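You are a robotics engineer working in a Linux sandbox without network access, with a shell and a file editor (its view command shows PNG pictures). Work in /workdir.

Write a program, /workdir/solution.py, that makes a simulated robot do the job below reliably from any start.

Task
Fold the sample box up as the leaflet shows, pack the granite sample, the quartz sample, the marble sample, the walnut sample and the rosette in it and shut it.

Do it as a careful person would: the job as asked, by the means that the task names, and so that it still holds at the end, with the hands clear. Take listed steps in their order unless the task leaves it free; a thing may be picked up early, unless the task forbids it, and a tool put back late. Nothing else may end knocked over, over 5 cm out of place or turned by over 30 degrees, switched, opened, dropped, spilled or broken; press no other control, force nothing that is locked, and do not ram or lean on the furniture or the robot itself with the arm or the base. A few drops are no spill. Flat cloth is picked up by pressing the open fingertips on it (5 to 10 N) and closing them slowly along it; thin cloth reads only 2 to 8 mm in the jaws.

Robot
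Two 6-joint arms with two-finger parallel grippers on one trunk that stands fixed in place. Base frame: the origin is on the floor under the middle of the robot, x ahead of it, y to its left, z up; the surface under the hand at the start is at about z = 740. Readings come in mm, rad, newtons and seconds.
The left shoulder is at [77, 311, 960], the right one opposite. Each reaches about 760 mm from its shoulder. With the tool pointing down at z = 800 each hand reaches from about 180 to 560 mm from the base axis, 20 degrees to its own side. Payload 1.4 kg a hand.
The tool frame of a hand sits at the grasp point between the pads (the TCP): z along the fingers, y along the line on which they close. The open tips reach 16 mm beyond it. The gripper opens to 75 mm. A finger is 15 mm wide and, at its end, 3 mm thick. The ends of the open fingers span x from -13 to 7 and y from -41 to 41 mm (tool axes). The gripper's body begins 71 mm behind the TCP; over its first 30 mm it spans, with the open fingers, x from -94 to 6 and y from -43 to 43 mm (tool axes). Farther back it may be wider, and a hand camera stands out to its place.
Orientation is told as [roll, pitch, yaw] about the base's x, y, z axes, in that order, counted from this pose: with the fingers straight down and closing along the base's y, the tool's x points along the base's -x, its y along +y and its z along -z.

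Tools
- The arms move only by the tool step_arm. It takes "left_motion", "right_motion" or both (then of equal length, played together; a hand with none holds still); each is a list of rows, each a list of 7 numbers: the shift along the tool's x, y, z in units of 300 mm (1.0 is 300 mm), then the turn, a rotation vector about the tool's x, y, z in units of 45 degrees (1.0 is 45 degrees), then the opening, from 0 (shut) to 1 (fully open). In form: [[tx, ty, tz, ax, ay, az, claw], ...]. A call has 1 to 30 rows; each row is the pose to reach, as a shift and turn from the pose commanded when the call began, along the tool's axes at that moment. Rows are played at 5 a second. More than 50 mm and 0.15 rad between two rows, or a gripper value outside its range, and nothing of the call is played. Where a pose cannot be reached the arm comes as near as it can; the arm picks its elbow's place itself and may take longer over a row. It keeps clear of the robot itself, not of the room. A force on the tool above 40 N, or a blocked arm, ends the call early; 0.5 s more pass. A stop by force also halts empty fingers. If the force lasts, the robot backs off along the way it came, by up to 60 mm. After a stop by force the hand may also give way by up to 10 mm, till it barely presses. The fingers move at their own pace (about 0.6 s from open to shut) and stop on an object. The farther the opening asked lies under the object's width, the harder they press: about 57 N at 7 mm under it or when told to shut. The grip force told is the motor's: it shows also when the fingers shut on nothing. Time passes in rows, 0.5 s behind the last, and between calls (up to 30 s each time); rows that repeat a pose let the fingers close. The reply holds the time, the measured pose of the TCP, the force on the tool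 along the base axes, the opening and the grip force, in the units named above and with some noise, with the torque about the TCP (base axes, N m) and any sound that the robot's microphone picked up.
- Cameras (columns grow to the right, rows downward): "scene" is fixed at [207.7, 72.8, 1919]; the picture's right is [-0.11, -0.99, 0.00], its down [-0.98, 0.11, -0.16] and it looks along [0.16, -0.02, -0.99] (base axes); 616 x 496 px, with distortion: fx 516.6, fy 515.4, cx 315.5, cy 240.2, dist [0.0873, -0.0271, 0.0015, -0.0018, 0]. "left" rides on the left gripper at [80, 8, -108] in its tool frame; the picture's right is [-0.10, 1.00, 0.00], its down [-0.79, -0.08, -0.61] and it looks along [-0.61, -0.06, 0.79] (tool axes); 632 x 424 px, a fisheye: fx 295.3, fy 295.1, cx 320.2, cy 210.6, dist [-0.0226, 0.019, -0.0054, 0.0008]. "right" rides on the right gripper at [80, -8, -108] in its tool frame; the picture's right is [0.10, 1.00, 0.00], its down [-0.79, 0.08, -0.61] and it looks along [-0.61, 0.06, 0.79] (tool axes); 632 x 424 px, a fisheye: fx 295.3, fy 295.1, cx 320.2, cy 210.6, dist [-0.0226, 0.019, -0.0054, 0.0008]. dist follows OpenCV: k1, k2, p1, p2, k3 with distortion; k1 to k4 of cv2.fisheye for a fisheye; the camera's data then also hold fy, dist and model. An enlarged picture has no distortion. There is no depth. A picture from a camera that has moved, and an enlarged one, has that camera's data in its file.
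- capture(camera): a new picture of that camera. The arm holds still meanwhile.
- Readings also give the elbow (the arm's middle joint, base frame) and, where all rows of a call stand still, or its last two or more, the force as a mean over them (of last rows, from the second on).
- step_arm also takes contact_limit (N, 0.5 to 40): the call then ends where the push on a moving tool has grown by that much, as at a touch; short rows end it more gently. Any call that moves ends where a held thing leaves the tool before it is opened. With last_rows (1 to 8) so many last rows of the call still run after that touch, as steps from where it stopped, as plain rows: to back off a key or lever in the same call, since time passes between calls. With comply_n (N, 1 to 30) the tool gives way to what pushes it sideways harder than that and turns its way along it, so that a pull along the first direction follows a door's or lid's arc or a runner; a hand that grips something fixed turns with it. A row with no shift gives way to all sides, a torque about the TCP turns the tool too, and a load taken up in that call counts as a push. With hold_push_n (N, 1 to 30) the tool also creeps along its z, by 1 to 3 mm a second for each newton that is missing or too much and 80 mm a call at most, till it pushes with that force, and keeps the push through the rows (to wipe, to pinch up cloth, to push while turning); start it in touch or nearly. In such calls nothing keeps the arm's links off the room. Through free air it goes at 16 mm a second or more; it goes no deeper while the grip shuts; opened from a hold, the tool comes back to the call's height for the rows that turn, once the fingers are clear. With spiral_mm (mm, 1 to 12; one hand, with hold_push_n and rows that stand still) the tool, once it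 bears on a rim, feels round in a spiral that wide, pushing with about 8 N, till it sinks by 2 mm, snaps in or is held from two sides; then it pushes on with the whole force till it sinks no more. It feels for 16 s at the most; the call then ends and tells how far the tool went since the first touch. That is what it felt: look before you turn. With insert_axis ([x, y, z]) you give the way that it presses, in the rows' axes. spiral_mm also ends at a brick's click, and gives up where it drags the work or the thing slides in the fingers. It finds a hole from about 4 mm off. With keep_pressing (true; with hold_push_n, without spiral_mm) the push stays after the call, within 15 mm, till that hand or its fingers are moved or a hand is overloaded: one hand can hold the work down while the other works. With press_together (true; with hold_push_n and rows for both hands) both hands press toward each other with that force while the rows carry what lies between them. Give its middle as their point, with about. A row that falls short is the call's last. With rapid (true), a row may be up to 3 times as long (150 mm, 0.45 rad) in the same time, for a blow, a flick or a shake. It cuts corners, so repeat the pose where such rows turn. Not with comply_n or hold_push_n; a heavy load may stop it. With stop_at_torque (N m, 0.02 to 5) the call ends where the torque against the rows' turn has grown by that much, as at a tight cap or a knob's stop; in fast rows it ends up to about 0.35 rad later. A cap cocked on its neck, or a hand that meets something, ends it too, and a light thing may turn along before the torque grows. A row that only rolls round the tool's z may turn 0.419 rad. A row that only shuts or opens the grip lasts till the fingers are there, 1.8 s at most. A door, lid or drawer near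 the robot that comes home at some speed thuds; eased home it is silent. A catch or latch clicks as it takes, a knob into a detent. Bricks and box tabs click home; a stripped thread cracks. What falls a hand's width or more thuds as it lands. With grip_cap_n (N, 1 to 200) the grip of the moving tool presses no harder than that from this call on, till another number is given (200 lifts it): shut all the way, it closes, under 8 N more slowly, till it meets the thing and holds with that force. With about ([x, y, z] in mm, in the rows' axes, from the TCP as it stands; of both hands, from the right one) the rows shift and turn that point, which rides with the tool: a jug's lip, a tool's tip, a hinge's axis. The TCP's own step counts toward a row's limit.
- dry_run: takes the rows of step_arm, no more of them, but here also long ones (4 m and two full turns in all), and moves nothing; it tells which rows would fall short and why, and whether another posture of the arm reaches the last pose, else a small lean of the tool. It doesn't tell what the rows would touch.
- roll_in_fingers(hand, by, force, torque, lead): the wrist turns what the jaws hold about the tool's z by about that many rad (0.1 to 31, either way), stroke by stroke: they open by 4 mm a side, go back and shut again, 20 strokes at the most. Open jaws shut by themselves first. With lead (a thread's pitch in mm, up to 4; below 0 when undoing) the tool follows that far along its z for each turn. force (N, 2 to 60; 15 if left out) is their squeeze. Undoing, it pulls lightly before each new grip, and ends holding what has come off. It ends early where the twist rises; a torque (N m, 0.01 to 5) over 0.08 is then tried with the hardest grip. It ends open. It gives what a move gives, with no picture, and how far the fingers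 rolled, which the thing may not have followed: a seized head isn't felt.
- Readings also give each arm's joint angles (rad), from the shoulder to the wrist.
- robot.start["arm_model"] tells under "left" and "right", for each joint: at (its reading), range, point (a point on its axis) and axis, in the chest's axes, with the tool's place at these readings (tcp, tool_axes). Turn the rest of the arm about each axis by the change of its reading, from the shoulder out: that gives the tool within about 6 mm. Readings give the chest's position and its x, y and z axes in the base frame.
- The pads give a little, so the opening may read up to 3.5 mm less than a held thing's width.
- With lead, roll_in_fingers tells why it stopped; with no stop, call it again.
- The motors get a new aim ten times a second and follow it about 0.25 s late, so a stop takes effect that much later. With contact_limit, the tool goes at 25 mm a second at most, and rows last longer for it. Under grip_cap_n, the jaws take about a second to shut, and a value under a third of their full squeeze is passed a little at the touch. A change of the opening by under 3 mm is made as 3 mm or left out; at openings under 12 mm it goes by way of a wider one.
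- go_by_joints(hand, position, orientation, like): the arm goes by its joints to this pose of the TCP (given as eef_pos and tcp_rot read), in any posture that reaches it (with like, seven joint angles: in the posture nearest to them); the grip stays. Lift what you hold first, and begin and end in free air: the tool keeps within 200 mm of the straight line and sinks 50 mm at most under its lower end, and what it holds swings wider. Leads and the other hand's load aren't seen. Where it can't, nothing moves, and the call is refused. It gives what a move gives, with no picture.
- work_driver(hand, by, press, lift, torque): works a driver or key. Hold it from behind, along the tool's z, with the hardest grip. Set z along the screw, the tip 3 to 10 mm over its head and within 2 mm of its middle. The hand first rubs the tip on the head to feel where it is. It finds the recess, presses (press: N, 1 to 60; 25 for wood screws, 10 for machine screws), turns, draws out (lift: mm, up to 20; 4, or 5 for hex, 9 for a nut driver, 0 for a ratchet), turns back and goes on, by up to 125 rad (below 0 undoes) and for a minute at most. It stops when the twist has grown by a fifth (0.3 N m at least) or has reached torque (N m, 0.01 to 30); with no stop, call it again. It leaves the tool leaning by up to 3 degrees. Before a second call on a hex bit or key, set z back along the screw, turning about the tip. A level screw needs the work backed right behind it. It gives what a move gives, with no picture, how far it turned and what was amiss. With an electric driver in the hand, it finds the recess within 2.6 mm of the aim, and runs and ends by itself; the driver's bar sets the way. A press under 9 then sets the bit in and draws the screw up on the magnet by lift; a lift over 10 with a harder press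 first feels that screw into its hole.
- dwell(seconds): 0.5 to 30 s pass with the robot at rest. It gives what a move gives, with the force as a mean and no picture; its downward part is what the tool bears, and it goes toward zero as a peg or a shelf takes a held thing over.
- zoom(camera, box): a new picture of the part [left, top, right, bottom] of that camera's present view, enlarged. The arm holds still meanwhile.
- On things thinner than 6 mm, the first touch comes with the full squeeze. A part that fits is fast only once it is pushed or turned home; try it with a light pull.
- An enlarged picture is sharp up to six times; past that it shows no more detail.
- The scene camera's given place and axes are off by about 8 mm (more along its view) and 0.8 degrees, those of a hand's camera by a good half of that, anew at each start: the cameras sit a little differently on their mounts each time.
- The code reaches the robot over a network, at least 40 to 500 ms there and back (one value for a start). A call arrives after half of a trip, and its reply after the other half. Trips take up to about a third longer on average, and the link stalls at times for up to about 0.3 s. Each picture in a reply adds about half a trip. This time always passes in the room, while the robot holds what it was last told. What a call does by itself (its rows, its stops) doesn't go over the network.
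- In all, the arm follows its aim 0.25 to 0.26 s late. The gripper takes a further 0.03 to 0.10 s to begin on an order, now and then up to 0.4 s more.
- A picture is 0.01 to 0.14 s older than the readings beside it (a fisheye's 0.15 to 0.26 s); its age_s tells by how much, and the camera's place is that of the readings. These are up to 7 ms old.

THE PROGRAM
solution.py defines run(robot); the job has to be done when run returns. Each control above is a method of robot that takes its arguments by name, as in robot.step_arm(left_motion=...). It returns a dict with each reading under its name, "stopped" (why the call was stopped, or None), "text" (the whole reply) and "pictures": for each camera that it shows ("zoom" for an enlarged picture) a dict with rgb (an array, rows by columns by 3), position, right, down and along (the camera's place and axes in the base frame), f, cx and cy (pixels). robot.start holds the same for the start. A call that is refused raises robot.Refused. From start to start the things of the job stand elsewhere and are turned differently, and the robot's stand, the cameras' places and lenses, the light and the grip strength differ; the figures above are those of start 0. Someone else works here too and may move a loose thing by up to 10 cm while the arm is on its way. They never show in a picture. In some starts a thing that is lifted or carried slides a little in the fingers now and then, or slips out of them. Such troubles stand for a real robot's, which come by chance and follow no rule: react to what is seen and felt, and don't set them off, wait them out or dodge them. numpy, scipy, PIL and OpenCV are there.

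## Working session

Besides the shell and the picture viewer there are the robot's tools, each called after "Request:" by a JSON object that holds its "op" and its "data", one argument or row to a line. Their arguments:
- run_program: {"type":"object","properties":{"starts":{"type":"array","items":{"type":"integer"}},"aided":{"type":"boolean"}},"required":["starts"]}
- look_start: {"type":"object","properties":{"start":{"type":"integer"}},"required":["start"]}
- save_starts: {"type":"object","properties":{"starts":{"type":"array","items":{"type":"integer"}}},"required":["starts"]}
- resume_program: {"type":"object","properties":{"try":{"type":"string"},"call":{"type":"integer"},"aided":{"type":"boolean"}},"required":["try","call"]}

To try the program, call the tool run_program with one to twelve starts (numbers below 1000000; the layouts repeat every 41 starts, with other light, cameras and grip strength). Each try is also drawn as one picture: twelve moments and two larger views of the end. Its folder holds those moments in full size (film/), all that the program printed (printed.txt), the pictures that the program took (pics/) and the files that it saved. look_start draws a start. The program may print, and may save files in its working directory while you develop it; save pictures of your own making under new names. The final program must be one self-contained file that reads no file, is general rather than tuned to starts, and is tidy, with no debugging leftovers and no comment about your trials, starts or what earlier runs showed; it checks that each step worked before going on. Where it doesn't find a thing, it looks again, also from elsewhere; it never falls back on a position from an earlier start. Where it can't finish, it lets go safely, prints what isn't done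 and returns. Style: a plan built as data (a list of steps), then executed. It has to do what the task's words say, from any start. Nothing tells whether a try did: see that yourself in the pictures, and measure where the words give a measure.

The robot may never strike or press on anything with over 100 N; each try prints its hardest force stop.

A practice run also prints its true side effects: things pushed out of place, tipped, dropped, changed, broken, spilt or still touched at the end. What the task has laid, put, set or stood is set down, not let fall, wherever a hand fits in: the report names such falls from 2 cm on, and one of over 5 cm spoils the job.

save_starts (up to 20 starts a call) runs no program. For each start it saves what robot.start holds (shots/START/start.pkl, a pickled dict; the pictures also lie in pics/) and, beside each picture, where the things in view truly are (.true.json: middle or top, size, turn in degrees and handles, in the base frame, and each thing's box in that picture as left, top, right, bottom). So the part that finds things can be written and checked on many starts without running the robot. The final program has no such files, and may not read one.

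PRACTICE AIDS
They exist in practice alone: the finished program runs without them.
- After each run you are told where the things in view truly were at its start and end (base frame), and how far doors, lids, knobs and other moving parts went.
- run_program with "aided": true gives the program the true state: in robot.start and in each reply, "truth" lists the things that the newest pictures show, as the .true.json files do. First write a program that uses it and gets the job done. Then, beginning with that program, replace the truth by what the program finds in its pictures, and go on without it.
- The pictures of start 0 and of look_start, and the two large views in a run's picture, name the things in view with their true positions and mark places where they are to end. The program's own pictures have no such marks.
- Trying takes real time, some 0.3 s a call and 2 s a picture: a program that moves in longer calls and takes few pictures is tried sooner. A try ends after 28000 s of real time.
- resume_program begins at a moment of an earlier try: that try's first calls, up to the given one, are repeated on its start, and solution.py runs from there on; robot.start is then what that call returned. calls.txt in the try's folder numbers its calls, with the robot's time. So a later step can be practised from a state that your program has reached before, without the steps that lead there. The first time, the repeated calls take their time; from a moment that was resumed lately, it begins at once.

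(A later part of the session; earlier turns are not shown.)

```bash
cd /workdir && cat src/a_base.py src/b_arm.py
```

```text
import numpy as np
import cv2
from scipy import ndimage
from scipy.optimize import least_squares
from scipy.spatial.transform import Rotation

HANDS = ("left", "right")
OTHER = {"left": "right", "right": "left"}
TABLE_Z = 740.0
UP = np.array([0.0, 0.0, 1.0])
TOOL_DOWN = np.diag([-1.0, 1.0, -1.0])


class Trouble(Exception):
    """A step did not work."""


# ---------------------------------------------------------------- geometry

def vec(*v):
    return np.array(v, float)


def unit(v):
    v = np.asarray(v, float)
    return v / np.linalg.norm(v, axis=-1, keepdims=True)


def norm(v):
    return np.linalg.norm(v, axis=-1)


def sin(deg):
    return np.sin(np.radians(deg))


def cos(deg):
    return np.cos(np.radians(deg))


def wrap(deg, period=360.0):
    return (deg + period / 2) % period - period / 2


def rot(v):
    """Rotation matrix of a rotation vector."""
    return cv2.Rodrigues(np.asarray(v, float))[0]


def log_rot(R):
    return Rotation.from_matrix(R).as_rotvec()


def about(axis, deg):
    """Rotation matrices about a unit axis, for one angle or an array of them."""
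    K = np.cross(np.eye(3), axis)
    deg = np.asarray(deg, float)[..., None, None]
    return np.eye(3) + sin(deg) * K + (1 - cos(deg)) * (K @ K)


def rx(deg):
    return about((1, 0, 0), deg)


def ry(deg):
    return about((0, 1, 0), deg)


def rz(deg):
    return about((0, 0, 1), deg)


class Pose:
    """A place and a set of axes, or an array of them. `a @ b` chains poses, `a @ points` maps points."""

    def __init__(self, p=(0, 0, 0), R=None):
        self.p = np.array(p, float)
        self.R = np.eye(3) if R is None else np.array(R, float)

    @staticmethod
    def stack(poses):
        return Pose([a.p for a in poses], [a.R for a in poses])

    def __getitem__(self, index):
        return Pose(self.p[index], self.R[index])

    def __matmul__(self, other):
        if isinstance(other, Pose):
            return Pose(self @ other.p, self.R @ other.R)
        if self.R.ndim == 2:
            return np.asarray(other, float) @ self.R.T + self.p
        return np.einsum("...ij,...j->...i", self.R, np.asarray(other, float)) + self.p

    def spread(self, points):
        """All points mapped by each pose."""
        return points @ np.swapaxes(self.R, -1, -2) + self.p[..., None, :]

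    def inv(self):
        back = np.swapaxes(self.R, -1, -2)
        return Pose(-np.einsum("...ij,...j->...i", back, self.p), back)

    def shifted(self, d):
        return Pose(self.p + d, self.R)

    def towards(self, other, t):
        return Pose(self.p + t * (other.p - self.p), rot(t * log_rot(other.R @ self.R.T)) @ self.R)

    def yaw(self):
        return np.degrees(np.arctan2(self.R[..., 1, 0], self.R[..., 0, 0]))


def turn_about(point, R):
    point = np.asarray(point, float)
    return Pose(point - R @ point, R)


def on_table(x, y, yaw):
    return Pose(np.stack([x, y, np.full_like(x, TABLE_Z, float)], -1), rz(yaw))


def nudge(pose, x):
    return pose @ Pose(x[:3], rot(x[3:6]))


# -------------------------------------------------------------- kinematics
# Joints, in degrees and alike for both arms: azimuth, shoulder, elbow, wrist pitch, wrist swing, roll.

SHOULDER = {"left": vec(60, 300, 960), "right": vec(60, -300, 960)}
SHOULDER_OUT, UPPER_ARM, FOREARM, WRIST_LINK = 20.0, 264.0, np.hypot(245, 60), 74.0
FOREARM_KINK = np.degrees(np.arctan2(60, 245))
WRIST_TO_TCP = vec(44, 0, 166.3)
LOWEST = vec(-145, -88, FOREARM_KINK + 12, -88, -88, -118)
HIGHEST = vec(145, 118, 175, 88, 88, 118)
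LINK_MASS = vec(1.47, 0.98, 0.47, 0.40, 0.70)


def arm_points(hand, q):
    """The shoulder, the elbow and the two joints of the wrist."""
    pitch = np.cumsum(q[..., 1:4], -1) - (0, FOREARM_KINK, 0)
    links = vec(UPPER_ARM, FOREARM, WRIST_LINK)
    start = np.zeros_like(q[..., :1])
    out = SHOULDER_OUT + np.concatenate([start, np.cumsum(links * sin(pitch), -1)], -1)
    high = np.concatenate([start, np.cumsum(links * cos(pitch), -1)], -1)
    return SHOULDER[hand] + np.stack([out * cos(q[..., :1]), out * sin(q[..., :1]), high], -1)


def tool_at(hand, q):
    R = rz(q[..., 0]) @ ry(q[..., 1:4].sum(-1)) @ rx(q[..., 4]) @ rz(q[..., 5])
    return Pose(arm_points(hand, q)[..., 3, :] + R @ WRIST_TO_TCP, R)


def joints_for(hand, pose):
    """The joints for a pose; where it is too far, the elbow comes out below its range."""
    w = pose.p - pose.R @ WRIST_TO_TCP - SHOULDER[hand]
    azimuth = np.degrees(np.arctan2(w[..., 1], w[..., 0]))
    R = rz(-azimuth) @ pose.R
    swing = -np.degrees(np.arcsin(np.clip(R[..., 1, 2], -1, 1)))
    pitch = np.degrees(np.arctan2(R[..., 0, 2], R[..., 2, 2])) % 360
    across = R[..., 0, :] * cos(pitch)[..., None] - R[..., 2, :] * sin(pitch)[..., None]
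    roll = np.degrees(np.arctan2(-across[..., 1], across[..., 0]))
    out = norm(w[..., :2]) - SHOULDER_OUT - WRIST_LINK * sin(pitch)
    high = w[..., 2] - WRIST_LINK * cos(pitch)
    c = (out ** 2 + high ** 2 - UPPER_ARM ** 2 - FOREARM ** 2) / (2 * UPPER_ARM * FOREARM)
    bend = np.degrees(np.arccos(np.clip(c, -1, 1)))
    shoulder = np.degrees(np.arctan2(out, high) - np.arctan2(FOREARM * sin(bend), UPPER_ARM + FOREARM * cos(bend)))
    elbow = bend + FOREARM_KINK
    return np.stack([azimuth, shoulder, elbow - 60 * np.maximum(c - 1, 0), pitch - shoulder - elbow, swing, roll], -1)


def joint_room(q):
    """How far (degrees) the nearest joint is from the end of its range."""
    return np.minimum(q - LOWEST, HIGHEST - q).min(-1)


def joint_axes(hand, q):
    """A point on each joint's axis, and the axis."""
    points, R = arm_points(hand, q), rz(q[0]) @ ry(q[1:4].sum())
    return (np.r_[[SHOULDER[hand]], points, points[3:]],
            np.array([UP, R[:, 1], R[:, 1], R[:, 1], R[:, 0], (R @ rx(q[4]))[:, 2]]))


def joint_torques(hand, q, wrench):
    """What the joints bear (N m) of a force (N) and torque (N mm) at the TCP."""
    points, axes = joint_axes(hand, q)
    return (axes * (np.cross(tool_at(hand, q).p - points, wrench[:3]) + wrench[3:])).sum(1) / 1000


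def weight_torques(hand, q):
    points, axes = joint_axes(hand, q)
    middles = np.r_[(points[1:5] + points[2:6]) / 2, [tool_at(hand, q) @ (-40, 0, -90)]]
    pull = np.outer(LINK_MASS, -9.81e-3 * UP)
    return np.array([0.0] + [axes[i] @ np.cross(middles[i - 1:] - points[i], pull[i - 1:]).sum(0) for i in range(1, 6)])


# ------------------------------------------------------------------ motion

FRICTION_LAG = vec(0.17, 0.36, 0.23, 0.17, 0.23, 0.17)    # degrees that a joint trails its aim
GIVE = np.degrees(1 / vec(80, 80, 80, 10, 10, 10))        # degrees per N m that a joint yields
SAG = vec(0, 0.035, 0.04, 0.35, 0.1, 0)                   # the same for what the readings don't show
OPEN = 75.0
TIP = vec(0, 0, 16)
NO_PUSH = np.zeros(6)


def camera_pose(picture):
    R = np.c_[picture["right"], picture["down"], picture["along"]]
    return Pose(picture["position"], Rotation.from_matrix(R).as_matrix())


class Arm:
    """One arm. Poses are true ones: the readings corrected by the calibration."""

    def __init__(self, name, start):
        self.name = name
        self.offset = np.zeros(6)
        self.read(start)
        self.mount_told = self.told.inv() @ camera_pose(start["pictures"][name])
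        self.mount = self.mount_told
        self.gap = OPEN
        self.aim_at_reading()

    def read(self, reply):
        n = self.name
        self.told = Pose(reply[n + "_eef_pos"], Rotation.from_euler("xyz", reply[n + "_tcp_rot"]).as_matrix() @ TOOL_DOWN)
        self.q = joints_for(n, self.told)
        self.width, self.grip = reply[n + "_gripper_width"], reply[n + "_grip_force"]
        self.force = np.array(reply[n + "_wrist_force"])

    def aim_at_reading(self):
        self.aim, self.q_goal, self.lead, self.push = self.told, self.q, np.zeros(6), NO_PUSH

    def sync(self):
        """In free air: where the arm rests well off its goal, so does the commanded pose."""
        off = tool_at(self.name, self.q_goal).inv() @ self.told
        if norm(off.p) > 4.5 or norm(log_rot(off.R)) > 0.03:
            print('   sync', self.name, off.p, np.degrees(log_rot(off.R)))
            self.aim = self.aim @ off

    def bend(self, q):
        return self.offset + SAG * weight_torques(self.name, q)

    def pose_at(self, q):
        return tool_at(self.name, q + self.bend(q))

    @property
    def pose(self):
        return self.pose_at(self.q)

    @property
    def goal(self):
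        return self.pose_at(self.q_goal)

    def solve(self, goal):
        """The joint readings at which the tool truly has this pose."""
        q = joints_for(self.name, goal)
        return q - self.bend(q)

    def next_aim(self, goal, push):
        """The pose to command so that the tool gets to `goal` and exerts the wrench `push`."""
        q = self.solve(goal)
        self.lead = np.clip(self.lead + 3 * (q - self.q_goal), -FRICTION_LAG, FRICTION_LAG)
        self.q_goal, self.push = q, push
        q = q + self.lead + GIVE * joint_torques(self.name, q, push)
        return tool_at(self.name, np.clip(q, LOWEST + 0.2, HIGHEST - 0.2))


class To:
    """A waypoint: pose, opening (mm) and loads; what is left out stays as it was.

    A load is a force (N) that the tool is to exert and the point of the tool where it does so."""

    def __init__(self, pose=None, gap=None, loads=None, speed=150.0, rows=1):
        self.pose, self.gap, self.loads, self.speed, self.rows = pose, gap, loads, speed, rows

    def placed(self, frame):
        return To(self.pose and frame @ self.pose, self.gap,
                  self.loads and [(frame.R @ force, point) for force, point in self.loads], self.speed, self.rows)

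    def wrench(self, pose):
        return sum((np.r_[force, np.cross(pose.R @ point, force)] for force, point in self.loads), NO_PUSH)


class Body:
    """Both arms and the cameras."""

    def __init__(self, robot):
        self.robot = robot
        self.arms = {h: Arm(h, robot.start) for h in HANDS}
        self.reply = robot.start

    def take(self, reply):
        self.reply = reply
        for arm in self.arms.values():
            arm.read(reply)
        return reply

    def wait(self, seconds):
        self.take(self.robot.dwell(seconds=seconds))

    @staticmethod
    def rows_of(arm, way):
        pose, gap, push, rows = arm.goal, arm.gap, arm.push, []
        for to in way:
            end = to.pose or pose
            end_gap = gap if to.gap is None else float(np.clip(to.gap, 0, OPEN))
            end_push = push if to.loads is None else to.wrench(end)
            travel = max(norm(end.p - pose.p), norm((end_push - push)[:3]) * 2.5)
            turn = norm(log_rot(end.R @ pose.R.T))
            n = int(np.ceil(max(to.rows, travel / (to.speed / 5), turn / (to.speed / 1500)) - 1e-6))
            for t in np.arange(1, n + 1) / n:
                rows.append((pose.towards(end, t), gap + t * (end_gap - gap), push + t * (end_push - push)))
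            pose, gap, push = end, end_gap, end_push
        return rows

    def move(self, ways, frame=None, **options):
        """Plays waypoints, {hand: [waypoint, ...]}, given in `frame`; returns why it was stopped, or None."""
        rows = {h: self.rows_of(self.arms[h], [to.placed(frame) if frame else to for to in way]) for h, way in ways.items()}
        longest = vec(47, 0.14) * (3 if options.get("rapid") else 1)
        aims = [{h: (self.arms[h].aim, self.arms[h].gap) for h in rows}]
        for i in range(max(len(r) for r in rows.values())):
            last, new = aims[-1], {}
            for h, r in rows.items():
                pose, gap, push = r[min(i, len(r) - 1)]
                new[h] = (self.arms[h].next_aim(pose, push), gap)
            steps = [last[h][0].inv() @ new[h][0] for h in rows]
            n = int(max((vec(norm(d.p), norm(log_rot(d.R))) / longest).max() for d in steps)) + 1
            aims += [{h: (last[h][0].towards(new[h][0], k / n), new[h][1]) for h in rows} for k in range(1, n + 1)]
        for first in range(1, len(aims), 30):
            motion = {}
            for h in rows:
                arm = self.arms[h]
                origin, motion[h + "_motion"] = arm.aim.inv(), []
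                for arm.aim, arm.gap in (row[h] for row in aims[first:first + 30]):
                    d = origin @ arm.aim
                    motion[h + "_motion"].append([*(d.p / 300), *(log_rot(d.R) / (np.pi / 4)), arm.gap / OPEN])
            reply = self.take(self.robot.step_arm(**motion, **options))
            stopped = reply["stopped"] or next((key for key in reply if "out of reach" in key), None)
            if stopped:
                for h in rows:
                    self.arms[h].aim_at_reading()
                return stopped
        return None

    def swing(self, hand, stops, gap=None):
        """Waypoints that take the arm by its joints through the joint angles `stops`."""
        arm, way = self.arms[hand], []
        q = arm.q_goal
        for end in np.clip(stops, LOWEST + 1, HIGHEST - 1):
            poses = tool_at(hand, q + np.outer(np.linspace(0, 1, 9), end - q))
            turn = sum(norm(log_rot(b @ a.T)) for a, b in zip(poses.R, poses.R[1:]))
            n = int(np.ceil(max(norm(np.diff(poses.p, axis=0)).sum() / 70, turn / 0.26)))
            way += [To(arm.pose_at(q + (end - q) * k / n), gap, [], speed=1000) for k in range(1, n + 1)]
            q = end
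        return way

    def look(self, hand):
        """A picture of a hand's camera, placed by the calibration."""
        arm = self.arms[hand]
        return View(self.robot.capture(camera=hand)["pictures"][hand], arm.pose @ arm.mount)
```

```bash
cd /workdir && cat src/c_box.py src/d_view.py
```

```text
# ----------------------------------------------------------------- the box
# Box frame: origin on the table under the middle of the floor, y toward the lid, z up.

CARD = 3.0
HALF_OUTLINE = [
    (36.5, -188.6), (37.7, -191.5), (68.9, -191.5), (70.7, -188.6), (90.7, -188.6), (94.2, -133.8), (97.6, -133.6),
    (97.4, -79.3), (100.2, -79.3), (100.2, -138), (135.8, -138), (145.8, -118), (146, -79.2), (147.8, -79.2),
    (147.8, 79.2), (146, 79.2), (145.8, 118), (135.8, 138), (100.2, 138), (100.2, 79.2), (97.2, 79.2), (97, 134),
    (93, 134), (92.9, 140), (100.8, 141.7), (110.7, 148.4), (119, 157.9), (127.9, 171.5), (135.3, 187.5),
    (135.3, 263.7), (93.2, 279.7), (93, 287), (87.7, 287), (75.7, 330)]


def mirrored(half):
    return np.array(half + [(-x, y) for x, y in half[::-1]], float)


OUTLINE = mirrored(HALF_OUTLINE)
SLOTS = [np.array([(s * 34.7, -77.4), (s * 34.7, -72.5), (s * 71.9, -72.5), (s * 71.9, -77.4)])[::s] for s in (1, -1)]


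class Panel:
    """A panel as it lies in the flat blank: its parent, a point of its crease, the way out from there, its corners."""

    def __init__(self, parent, crease, out, corners):
        self.parent, self.crease, self.out = parent, vec(*crease, CARD / 2), vec(*out, 0)
        self.axis = np.cross(self.out, UP)
        corners = np.array(corners, float)
        area = (corners[:, 0] * np.roll(corners[:, 1], -1) - corners[:, 1] * np.roll(corners[:, 0], -1)).sum()
        self.corners = corners if area > 0 else corners[::-1]

    def frame(self, along=0.0):
        """On the table under the crease: x outward, y along the crease."""
        return Pose(self.crease * (1, 1, 0) - along * self.axis, np.c_[self.out, -self.axis, UP])


PANELS = {
    "floor": Panel(None, (0, 0), (0, 1), mirrored([(96.5, -81.6), (96.5, 81.6)])),
    "front wall": Panel("floor", (0, -81.6), (0, -1), mirrored([(97.5, -132.6), (97.5, -81.6)])),
    "wall top": Panel("front wall", (0, -132.6), (0, -1), mirrored([(93.8, -139.5), (94.2, -132.6)])),
    "inner wall": Panel("wall top", (0, -139.5), (0, -1), mirrored(HALF_OUTLINE[:5] + [(93.8, -139.5)])),
    "back wall": Panel("floor", (0, 81.6), (0, 1), mirrored([(97.1, 81.6), (97.1, 132.6)])),
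    "lid": Panel("back wall", (0, 132.6), (0, 1), mirrored([(93, 132.6), (93, 285.7)])),
    "lid flap": Panel("lid", (0, 285.7), (0, 1), mirrored([(88, 285.7), (75.7, 330)]))}
SIDES = {"right": 1, "left": -1}
for side, s in SIDES.items():
    PANELS[side + " side"] = Panel("floor", (s * 96.5, 0), (s, 0), [(s * x, y) for x, y in (
        (96.5, -78), (147.8, -78), (147.8, 78), (96.5, 78))])
    for end, e in (("front", -1), ("back", 1)):
        PANELS[f"{side} {end} ear"] = Panel(side + " side", (s * 123, e * 78), (0, e), [(s * x, e * y) for x, y in (
            (100.2, 78), (100.2, 138), (135.8, 138), (145.8, 118), (146, 78))])
    PANELS[side + " lid wing"] = Panel("lid", (s * 92.4, 225), (s, 0), [(s * x, y) for x, y in (
        [(92.4, 140)] + HALF_OUTLINE[24:30] + [(92.4, 280)])])


def fold(angles):
    """Where each panel's flat coordinates get to with the creases at these angles (numbers or arrays)."""
    poses = {}
    for name, panel in PANELS.items():
        R = about(panel.axis, angles.get(name, 0.0))
        turn = Pose(panel.crease - R @ panel.crease, R)
        poses[name] = poses[panel.parent] @ turn if panel.parent else turn
    return poses


# ----------------------------------------------------------------- cameras

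class View:
    """A picture with its lens and the place of its camera."""

    def __init__(self, picture, pose=None):
        self.rgb = np.asarray(picture["rgb"])
        self.pose = camera_pose(picture) if pose is None else pose
        self.focal = vec(picture["f"], picture.get("fy", picture["f"]))
        self.centre = vec(picture["cx"], picture["cy"])
        self.model, self.dist = picture.get("model"), picture.get("dist")

    def project(self, points, pose=None):
        c = (pose or self.pose).inv() @ points
        x, y, z, k = c[..., 0], c[..., 1], c[..., 2], self.dist
        if self.model == "fisheye":
            r = np.hypot(x, y) + 1e-9
            a = np.arctan2(r, z)
            s = a * (1 + a ** 2 * (k[0] + a ** 2 * (k[1] + a ** 2 * (k[2] + a ** 2 * k[3])))) / r
            u, v = np.where(a < 1.06, x * s, -9), y * s
        else:
            z = np.maximum(z, 1e-3)
            u, v = np.clip(x / z, -1.5, 1.5), np.clip(y / z, -1.5, 1.5)
            if self.model == "radial":
                r2 = u * u + v * v
                s = 1 + r2 * (k[0] + r2 * (k[1] + r2 * k[4]))
                u, v = u * s + 2 * k[2] * u * v + k[3] * (r2 + 2 * u * u), v * s + k[2] * (r2 + 2 * v * v) + 2 * k[3] * u * v
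        return np.stack([u, v], -1) * self.focal + self.centre


def sample(image, uv, outside=0):
    """Bilinear values of an image at pixel places of any shape."""
    uv = np.asarray(uv, np.float32)
    flat = uv.reshape(1, -1, 2) if uv.ndim != 3 else uv
    out = cv2.remap(image, flat, None, cv2.INTER_LINEAR, borderMode=cv2.BORDER_CONSTANT, borderValue=outside)
    return out.reshape(uv.shape[:-1] + image.shape[2:])


# --------------------------------------------------------------- the blank

def edge_points(polygons, step=5.0, shortest=8.0):
    """Points along the sides of anticlockwise polygons, with their outward normals."""
    points, normals = [], []
    for polygon in polygons:
        for a, b in zip(polygon, np.roll(polygon, -1, 0)):
            length = np.linalg.norm(b - a)
            if length >= shortest:
                n = max(1, int((length - 4) / step))
                d = (b - a) / length
                points.append(a + np.outer(2 + (np.arange(n) + 0.5) / n * (length - 4), d))
                normals.append(np.tile([d[1], -d[0]], (n, 1)))
    return np.concatenate(points), np.concatenate(normals)


def dark_mask(view):
    """Where the picture shows the black grippers (or anything else as dark)."""
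    value = cv2.GaussianBlur(view.rgb.max(2), (0, 0), 1)
    mask = cv2.morphologyEx((value < 0.45 * np.percentile(value, 90)).astype(np.uint8), cv2.MORPH_OPEN, np.ones((5, 5)))
    return cv2.dilate(mask, np.ones((9, 9))).astype(np.float32)


def find_edges(image, blocked, uv, normal, reach):
    """The steepest fall of brightness along each normal: its distance and whether there is one."""
    blur = max(0.7, reach / 12)
    steps = np.arange(-reach - 1, reach + 1.01, 0.5)
    line = uv[:, None] + steps[None, :, None] * normal[:, None]
    value = sample(cv2.GaussianBlur(image, (0, 0), blur), line)
    bad = sample(blocked, line, 1) > 0.01
    fall = np.where(bad[:, 1:-1], 0, value[:, :-2] - value[:, 2:])
    i = np.clip(fall.argmax(1), 1, fall.shape[1] - 2)
    a, b, c = (fall[np.arange(len(i)), i + k] for k in (-1, 0, 1))
    distance = steps[1:-1][i] + 0.5 * np.clip(0.5 * (a - c) / (a - 2 * b + c - 1e-6), -1, 1)
    return distance, (b > 5.6 / blur) & (a > 0) & (c > 0) & ~bad[:, len(steps) // 2]


def fit_blank(view, blank, reaches=(30, 20, 12, 8, 5, 3, 3)):
    """The camera's pose relative to the flat blank, its information matrix and the count of agreeing edge points."""
    flat, normals = edge_points([OUTLINE] + SLOTS)
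    slit = (np.abs(np.abs(flat[:, 0]) - 98.5) < 2.5) & (np.abs(flat[:, 1]) < 139) & (np.abs(normals[:, 0]) > 0.9)
    narrow = slit | ((np.abs(flat[:, 1] + 75) < 4) & (np.abs(flat[:, 0]) < 73))
    points = np.c_[flat, np.full(len(flat), CARD)]
    normals = np.c_[normals, np.zeros(len(flat))]
    blue, blocked = view.rgb[..., 2].astype(np.float32), dark_mask(view)
    camera = blank.inv() @ view.pose
    for reach in reaches:
        uv = view.project(points, camera)
        along = unit(view.project(points + np.cross(UP, normals), camera) - uv + 1e-9)
        n = np.c_[along[:, 1], -along[:, 0]]
        n *= np.sign(((view.project(points + normals, camera) - uv) * n).sum(1))[:, None]
        distance, found = find_edges(blue, blocked, uv, n, reach)
        found &= ~narrow | (reach <= 4)
        J = np.stack([((view.project(points, nudge(camera, e)) - uv) * n).sum(1) / e.sum()
                      for e in np.diag([0.1] * 3 + [1e-3] * 3)], 1)
        J[~found] = 0
        x = np.zeros(6)
        for k in range(8):
            weight = found / (1 + ((distance - J @ x) / max(0.4, reach / 4 / (1 + k / 3))) ** 2) ** 2
            H = (J.T * weight) @ J + np.diag([1e-3] * 3 + [1e2] * 3)
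            x = np.linalg.solve(H, (J.T * weight) @ distance)
        camera = nudge(camera, x)
    return camera, H, int((weight > 0.5).sum())


# ------------------------------------------------------------- calibration

def calibrate(arms, shots, blank):
    """Fits joint offsets, camera mounts and the blank's pose to shots (hand, q, camera in the blank, information)."""
    fixed = []
    for hand, q, seen, H in shots:
        spread = 0.3 ** 2 * np.linalg.inv(H) + np.diag([0.5 ** 2] * 3 + [np.radians(0.12) ** 2] * 3)
        fixed.append((q + SAG * weight_torques(hand, q), np.linalg.cholesky(np.linalg.inv(spread)).T))
    prior = np.r_[np.tile(np.r_[[0.8, 0.6, 0.6, 1.5, 1.5, 1.5], [4.0] * 3, np.radians([0.5] * 3)], 2), 50, 50, 0.3, 0.3]

    def unpack(x):
        x = x * prior
        mounts = {h: nudge(arms[h].mount_told, x[12 * i + 6:12 * i + 12]) for i, h in enumerate(HANDS)}
        return {h: x[12 * i:12 * i + 6] for i, h in enumerate(HANDS)}, mounts, nudge(blank, [*x[24:27], 0, 0, x[27]])

    def misses(x):
        offsets, mounts, place = unpack(x)
        out = []
        for (hand, _, seen, _), (q, weight) in zip(shots, fixed):
            d = (place @ seen).inv() @ tool_at(hand, q + offsets[hand]) @ mounts[hand]
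            out.append(weight @ np.r_[d.p, log_rot(d.R)])
        return np.r_[np.concatenate(out), x]

    best = least_squares(misses, np.zeros(28), loss="soft_l1", f_scale=2.0, max_nfev=12)
    offsets, mounts, place = unpack(best.x)
    for h in HANDS:
        arms[h].offset, arms[h].mount = offsets[h], mounts[h]
    return place, np.linalg.norm(best.fun[:-28].reshape(-1, 6), axis=1)
```

```bash
cd /workdir && cat src/e_strokes.py
```

```text
# ----------------------------------------------------------------- strokes
# A stroke is a list of waypoints in the frame of the box or of one of its creases.

def upright(camera, lean=0.0, toward=0.0):
    """Tool axes with the fingers down and the camera toward azimuth `camera`; the top then leans toward `toward`."""
    return rz(toward) @ ry(lean) @ rz(camera - toward) @ np.diag([1.0, -1.0, -1.0])


def tool(at, R, point=TIP):
    """The pose that has `point` of the tool at `at`."""
    return Pose(at - R @ point, R)


def across(lean, side, tilt):
    """Tool axes for fingers that close across a crease. The top leans outward by `lean` and toward the camera,
    which is on `side`, by `tilt`."""
    return ry(lean) @ rx(-tilt * side) @ upright(90 * side)


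def rim(width, angle, strip=0.0):
    """The lower edge of a panel's free rim in its crease's frame; a strip behind the crease turns half as far."""
    return vec(0, 0, CARD / 2) + ry(-angle) @ vec(width, 0, -CARD / 2) + (ry(-angle / 2) - np.eye(3)) @ vec(strip, 0, 0)


class Flip:
    """Starts a panel off the table: one fingertip pins the card behind the crease, the other grips the rim and
    the hand rolls over."""

    ROLL, PIN, SQUEEZE = 34.0, 24.0, 17

    def __init__(self, width, side, tilt, rest=0.0, behind=4.0):
        self.side, self.tilt, self.pin = side, tilt, vec(-behind, 0, CARD)
        self.span = rim(width, rest)[0] + behind - 3

    def at(self, roll, wider=0.0, shift=(0, 0, 0), pin=0.0, lift=0.0, **how):
        gap = self.span + wider
        inner, outer = vec(6 * np.sign(self.tilt), -self.side * (gap / 2 + 3), 16), vec(0, self.side * gap / 2, 16)
        pose = tool(self.pin + shift, across(3 - roll, self.side, self.tilt), inner)
        lift = lift * (ry(-roll) @ UP)
        return To(pose, gap if wider else None, [(-pin * UP - lift, inner), (lift, outer)], **how)

    def land(self):
        return [self.at(0, 7, (-2, 0, 25)), self.at(0, 7, (-2, 0, 8)), self.at(0, 7, (-2, 0, -1), speed=50),
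                self.at(0, 7, (-2, 0, -1), self.PIN - 3, -7, speed=100)]

    def roll(self, start, end):
        return [self.at(a, pin=self.PIN, lift=6 * min(a / 24, 1)) for a in np.linspace(start, end, 3)[1:]]

    def leave(self):
        return [self.at(self.ROLL, 12, pin=8, rows=2), self.at(self.ROLL, 12, (0, 0, 2)), self.at(self.ROLL, 12, (0, 0, 30))]

    def keys(self):
        return [self.land()[0], self.at(0), self.at(self.ROLL), self.leave()[-1]]


class Bend:
    """Forks the rim of a raised panel, pinches it and bends it well over, so that it springs back about upright."""

    TOP = 124.0

    def __init__(self, width, side, tilt, rest=15.0, lean=15.0, strip=0.0):
        self.width, self.side, self.tilt, self.rest, self.strip = width, side, tilt, rest, strip
        self.lean = min(lean, 90 - rest)
        self.depth = min((rim(width, rest)[2] - 3 * sin(self.lean) - 0.5) / cos(self.lean) - 6 * abs(sin(tilt)), 24)

    def gap(self, angle):
        slant = max(90 - self.lean - angle, 0)
        return (self.depth * sin(slant) + CARD) / cos(slant)

    def at(self, angle, wider=0.0, shift=(0, 0, 0), lean=None, press=0.0, **how):
        gap = min(self.gap(angle) + max(wider, 0), OPEN)
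        R = across(min(self.lean, 90 - angle) if lean is None else lean, self.side, self.tilt)
        pose = tool(rim(self.width, angle, self.strip * (angle > self.rest)) + shift, R, vec(0, self.side * gap / 2, 16 - self.depth))
        return To(pose, gap + min(wider, 0), [(-press * UP, TIP)], **how)

    def fork(self):
        return [self.at(self.rest, 12, (8, 0, 30)), self.at(self.rest, 12, (5, 0, 0), speed=80), self.at(self.rest, rows=2)]

    def bend(self):
        return ([self.at(a, -2) for a in np.linspace(self.rest, 90 - self.lean, 9)[1:]] + [self.at(90 - self.lean, -3)]
                + [self.at(a, -3, press=4) for a in np.linspace(90 - self.lean, self.TOP, 8)[1:]])

    def leave(self):
        return [self.at(a, -3) for a in (105, 90, 75)] + [self.at(75, 24, (8, 0, 0), rows=2), self.at(75, 24, (10, 0, 40))]

    def keys(self):
        return self.fork()[:2] + [self.at(90), self.at(self.TOP), self.leave()[-1]]


class Hold:
    """The shut fingertips pressed on the card."""

    def __init__(self, place, camera, lean, toward):
        self.place, self.R = vec(*place, CARD), upright(camera, lean, toward)
        self.corner = vec(6, 3, 16) * np.r_[-np.sign(np.round(self.R[2, :2], 2)), 1]

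    def at(self, height, press=0.0, **how):
        return To(tool(self.place + height * UP, self.R, self.corner), 0, [(-press * UP, self.corner)], **how)

    def land(self, press):
        return [self.at(80), self.at(8), self.at(-1, speed=50), self.at(-1, press, speed=100)]

    def leave(self):
        return [self.at(-1), self.at(80)]

    def keys(self):
        return [self.at(80), self.at(0)]


class Twist:
    """Pinches an ear from above and turns it round its crease; in the frame of its side's crease."""

    TOP = 110.0

    def __init__(self, end, side, tilt, wall, rest=70.0, start=0.0):
        self.end, self.side, self.tilt, self.wall, self.rest, self.start = end, side, tilt, wall, rest, start

    def at(self, angle, gap=0.0, out=0.0, wall=None, **how):
        wall = self.wall if wall is None else wall
        radius = 32 if self.side != self.end else 42
        ear = turn_about((0, 0, CARD / 2), ry(90 - wall)) @ turn_about((0, self.end * 78, 0), rz(self.end * angle))
        return To(ear @ tool(vec(0, self.end * (78 + radius), 30 + out), across(0, self.side, self.tilt)), gap, [], **how)

    def fork(self):
        top = Pose(rim(45, self.rest) - rim(45, self.wall))
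        return [self.at(self.start, 40, 55).placed(top), self.at(self.start, 40, speed=100).placed(top), self.at(self.start, 3, rows=3)]

    def turn(self):
        return [self.at(self.start)] + [self.at(a, speed=np.interp(a, (30, 80), (150, 50))) for a in np.linspace(self.start, self.TOP, 10)[1:]] + [self.at(self.TOP, rows=10)]

    def leave(self):
        return [self.at(90), self.at(75), self.at(75, 36, wall=(self.wall + self.rest) / 2, rows=3), self.at(75, 36, 60, wall=(self.wall + self.rest) / 2)]

    def keys(self):
        return self.fork()[:2] + [self.at(a) for a in (45, 90, self.TOP)] + self.leave()[-1:]


# -------------------------------------------------------------- clearance

HAND_BALLS = np.array([(-44, 0, -100, 62), (-44, 0, -166, 50), (80, 0, -108, 32), (35, 0, -112, 28), (-62, 0, -55, 38),
                       (-15, 0, -35, 26)], float)
BALL_RADII = np.r_[HAND_BALLS[:, 3], 45, 42, 42, 42]
CHEST = vec(-60, -410, 845), vec(172, 410, 918)


def balls(hand, pose):
    """The middles of balls that cover the hand and the forearm, and the joints' room."""
    q = joints_for(hand, pose)
    points = arm_points(hand, q)
    forearm = points[..., 2:3, :] + vec(0, 0.3, 0.6, 0.9)[:, None] * (points[..., 1:2, :] - points[..., 2:3, :])
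    return np.concatenate([pose.spread(HAND_BALLS[:, :3]), forearm], -2), joint_room(q)


def outside(points, low, high):
    return norm(np.maximum(np.maximum(low - points, points - high), 0))


def apart(a, b):
    """The gap between two arms' balls."""
    return (norm(a[..., :, None, :] - b[..., None, :, :]) - BALL_RADII[:, None] - BALL_RADII).min((-1, -2))


class Raise:
    """Pinches the standing inner wall and lifts the front wall by it; in the frame of the front wall's crease."""

    TOP, DEPTH = 75.0, 22.0

    def __init__(self, side, tilt, rest=72.0, most=105.0):
        self.side, self.tilt, self.rest, self.most = side, tilt, rest, most

    def at(self, angle, gap=0.0, out=0.0, lift=0.0, **how):
        slope = min(self.rest + angle, np.interp(angle, (0, self.TOP), (self.rest + 15, self.most)))
        place = vec(0, 0, CARD / 2) + ry(-angle) @ vec(57.9, 0, 0) + ry(-slope) @ vec(49.1 - self.DEPTH + out, 0, 0)
        return To(tool(place, across(90 - slope, self.side, self.tilt)), gap, [(ry(-angle) @ UP * lift, TIP)], **how)

    def fork(self):
        return [self.at(0, 36, 55), self.at(0, 36, speed=100), self.at(0, 3, rows=3)]

    def lift(self):
        return [self.at(0)] + [self.at(a, lift=2.5, speed=100) for a in np.linspace(0, self.TOP, 9)[1:]] + [self.at(self.TOP, lift=2.5, rows=10)]

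    def leave(self):
        return [self.at(60), self.at(42), self.at(42, 40, rows=3), self.at(42, 40, 45)]

    def keys(self):
        return self.fork()[:2] + [self.at(35), self.at(self.TOP)] + self.leave()[-1:]


class Roll:
    """One finger stands the front wall up and backs it; the other then rolls the inner wall down over the ears."""

    def __init__(self, side, tilt, rest=40.0, lean=42.0, along=0.0):
        self.side, self.tilt, self.rest, self.lean, self.along = side, tilt, rest, lean, along

    def at(self, y, z, lean=None, gap=OPEN, back=(0, 0), lead=(0, 0), squeeze=0.0, speed=80, **how):
        """The backing pad's tip is at (y, z); `back` and `lead` are the two fingers' forces."""
        tips = [vec(6 * np.sign(self.tilt), k * self.side * gap / 2, 16) for k in (1, -1)]
        R = rz(-90) @ across(self.lean if lean is None else lean, self.side, self.tilt)
        return To(tool(vec(self.along, y, z), R, tips[0]), gap - squeeze, [(vec(0, *f), tip) for f, tip in zip((back, lead), tips)], speed, **how)

    def behind(self, angle, clear=0.0, out=0.0, push=0.0, **how):
        along, normal = vec(-cos(angle), sin(angle)), vec(sin(angle), cos(angle))
        return self.at(*(vec(-81.6, 1.5) + (42 + out) * along - (1.5 + clear) * normal), back=push * normal, **how)

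    def land(self):
        return [self.behind(self.rest, 5, 75), self.behind(self.rest, 14, 25, speed=150), self.behind(self.rest, 12)]

    def stand(self):
        return [self.behind(a, push=np.interp(a - self.rest, (0, 25), (0, 4))) for a in np.linspace(self.rest, 90, 6)] + [self.behind(90, push=4, gap=56, rows=3)]

    def over(self, angles):
        way = []
        for a in angles:
            top = np.interp(a, (72, 180), (0, 60))
            tip = vec(-81.6, 52.5) + 6.9 * vec(sin(top), cos(top)) + 34 * vec(sin(a), cos(a)) + 1.5 * vec(-cos(a), sin(a))
            low = min(np.interp(a, (70, 120, 150), (43, 35, 30)), tip[1])
            d = tip - (-83, low)
            press = np.interp(a, (70, 110), (0, 5))
            way.append(self.at(-83, low, np.degrees(np.arctan2(d[1], d[0])), norm(d), back=(np.interp(a, (90, 150), (4, 0)), 0), lead=(0, -press)))
        return way

    def keys(self):
        return self.land() + self.stand()[-1:] + self.over((120, 180))


class Pinch:
    """Pinches a standing wall from above, to hold or to carry the box; in the frame of the wall's crease."""

    def __init__(self, side, tilt, rest, angle, inset=0.0):
        self.side, self.tilt, self.rest, self.angle, self.inset = side, tilt, rest, angle, inset

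    def at(self, angle=None, gap=0.0, height=0.0, press=0.0, **how):
        angle = self.angle if angle is None else angle
        place = vec(-self.inset, 0, CARD / 2 + height) + ry(-angle) @ vec(42, 0, 0)
        return To(tool(place, across(90 - (angle + self.angle) / 2, self.side, self.tilt), vec(0, 0, 0)), gap, [(-press * UP, TIP)], **how)

    def land(self, press=0.0):
        return [self.at(self.rest, 40, 55), self.at(self.rest, 40, speed=100), self.at(self.rest, 6 + 2 * self.inset, rows=3),
                self.at(self.rest), self.at(press=press, rows=3)]

    def leave(self):
        return [self.at(self.rest, rows=2), self.at(self.rest, 40, rows=3), self.at(self.rest, 40, 55)]

    def keys(self):
        return self.land()[::2]


def lid_point(back, lid, along, depth=0.0):
    """A point `along` the lid from its hinge and `depth` under it, with the back wall and the lid at these angles."""
    slope = back + lid
    return (vec(0, 81.6, 1.5) + 51 * vec(0, cos(back), sin(back)) + along * vec(0, cos(slope), sin(slope))
            + depth * vec(0, -sin(slope), cos(slope)))


class Heave:
    """Pinches a wing hard and swings the lid and the back wall up by it."""

    def __init__(self, wing, tilt, rest=70.0, angle=80.0):
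        self.sign, self.tilt, self.rest, self.angle = SIDES[wing], tilt, rest, angle
        self.frame = PANELS[wing + " lid wing"].frame(10 * self.sign)

    def at(self, back, gap=0.0, out=0.0, wing=None, pull=0.0, **how):
        wing = self.angle if wing is None else wing
        R = across(90 - wing, self.sign, self.tilt)
        flat = self.frame @ tool(vec(0, 0, CARD / 2) + ry(-wing) @ vec(17, 0, 0) - out * R[:, 2], R)
        hinge = flat.inv() @ vec(92 * self.sign, 132.6, 1.5)
        return To(turn_about((0, 81.6, 1.5), rx(back)) @ flat, gap, [(rx(back) @ UP * pull, hinge)], **how)

    def fork(self):
        return [self.at(0, 34, 65, self.rest), self.at(0, 34, 0, self.rest, speed=100), self.at(0, 3, 0, self.rest, rows=3)]

    def lift(self):
        return [self.at(0)] + [self.at(a, pull=np.interp(a, (0, 20, 90), (0, 1.5, 3.2)), speed=120) for a in np.linspace(0, 90, 10)[1:]] + [self.at(90, pull=3.2, rows=20)]

    def leave(self):
        return [self.at(75, pull=2), self.at(60, pull=1), self.at(48, wing=self.rest), self.at(48, 34, 0, self.rest, rows=3), self.at(48, 34, 60, self.rest)]

    def keys(self):
        return self.fork()[:2] + [self.at(a) for a in (30, 60, 90)] + self.leave()[-1:]


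class Stand:
    """Shut fingers behind the lid's far end push it up until the back wall stands."""

    def __init__(self, camera, lean, toward, back, lid):
        self.R, self.back, self.lid = upright(camera, lean, toward), back, lid

    def at(self, back, lid, clear=0.0, height=0.0, **how):
        return To(tool(lid_point(back, lid, 153.1) + vec(0, 7 + clear, height), self.R, vec(0, 0, -8)), 0, [], **how)

    def land(self):
        return [self.at(self.back, self.lid, 18, 70), self.at(self.back, self.lid, 18)]

    def push(self):
        return [self.at(self.back + t * (90 - self.back), self.lid + t * (35 - self.lid)) for t in np.linspace(0, 1, 7)] + [self.at(90, 35, rows=25)]

    def leave(self):
        return [self.at(75, 20), self.at(58, 12, 10), self.at(58, 12, 20, 70)]

    def keys(self):
        return self.land() + [self.at(60, 20), self.at(90, 35)] + self.leave()[-1:]


class Tuck:
    """One finger lowers the lid while the other presses a wing inward; `side` is the wing's."""

    def __init__(self, side, lean=28.0, tilt=0.0, turn=0.0):
        self.side, self.R = side, rz(turn) @ ry(side * lean) @ rx(tilt) @ upright(-90)

    def at(self, back, lid, out=0.0, clear=0.0, height=0.0, push=0.0, press=0.0, along=125.0, **how):
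        outer = vec(6, -self.side * OPEN / 2, 16)
        inner = vec(6, self.side * OPEN / 2, 16)
        place = lid_point(back, lid, along, -1.5 - clear) + height * UP
        place[0] = self.side * (94 + out) + (self.R @ (inner - outer))[0]
        return To(tool(place, self.R, inner), OPEN, [(vec(-self.side * push, 0, 0), outer), (-press * UP, inner)], **how)
```

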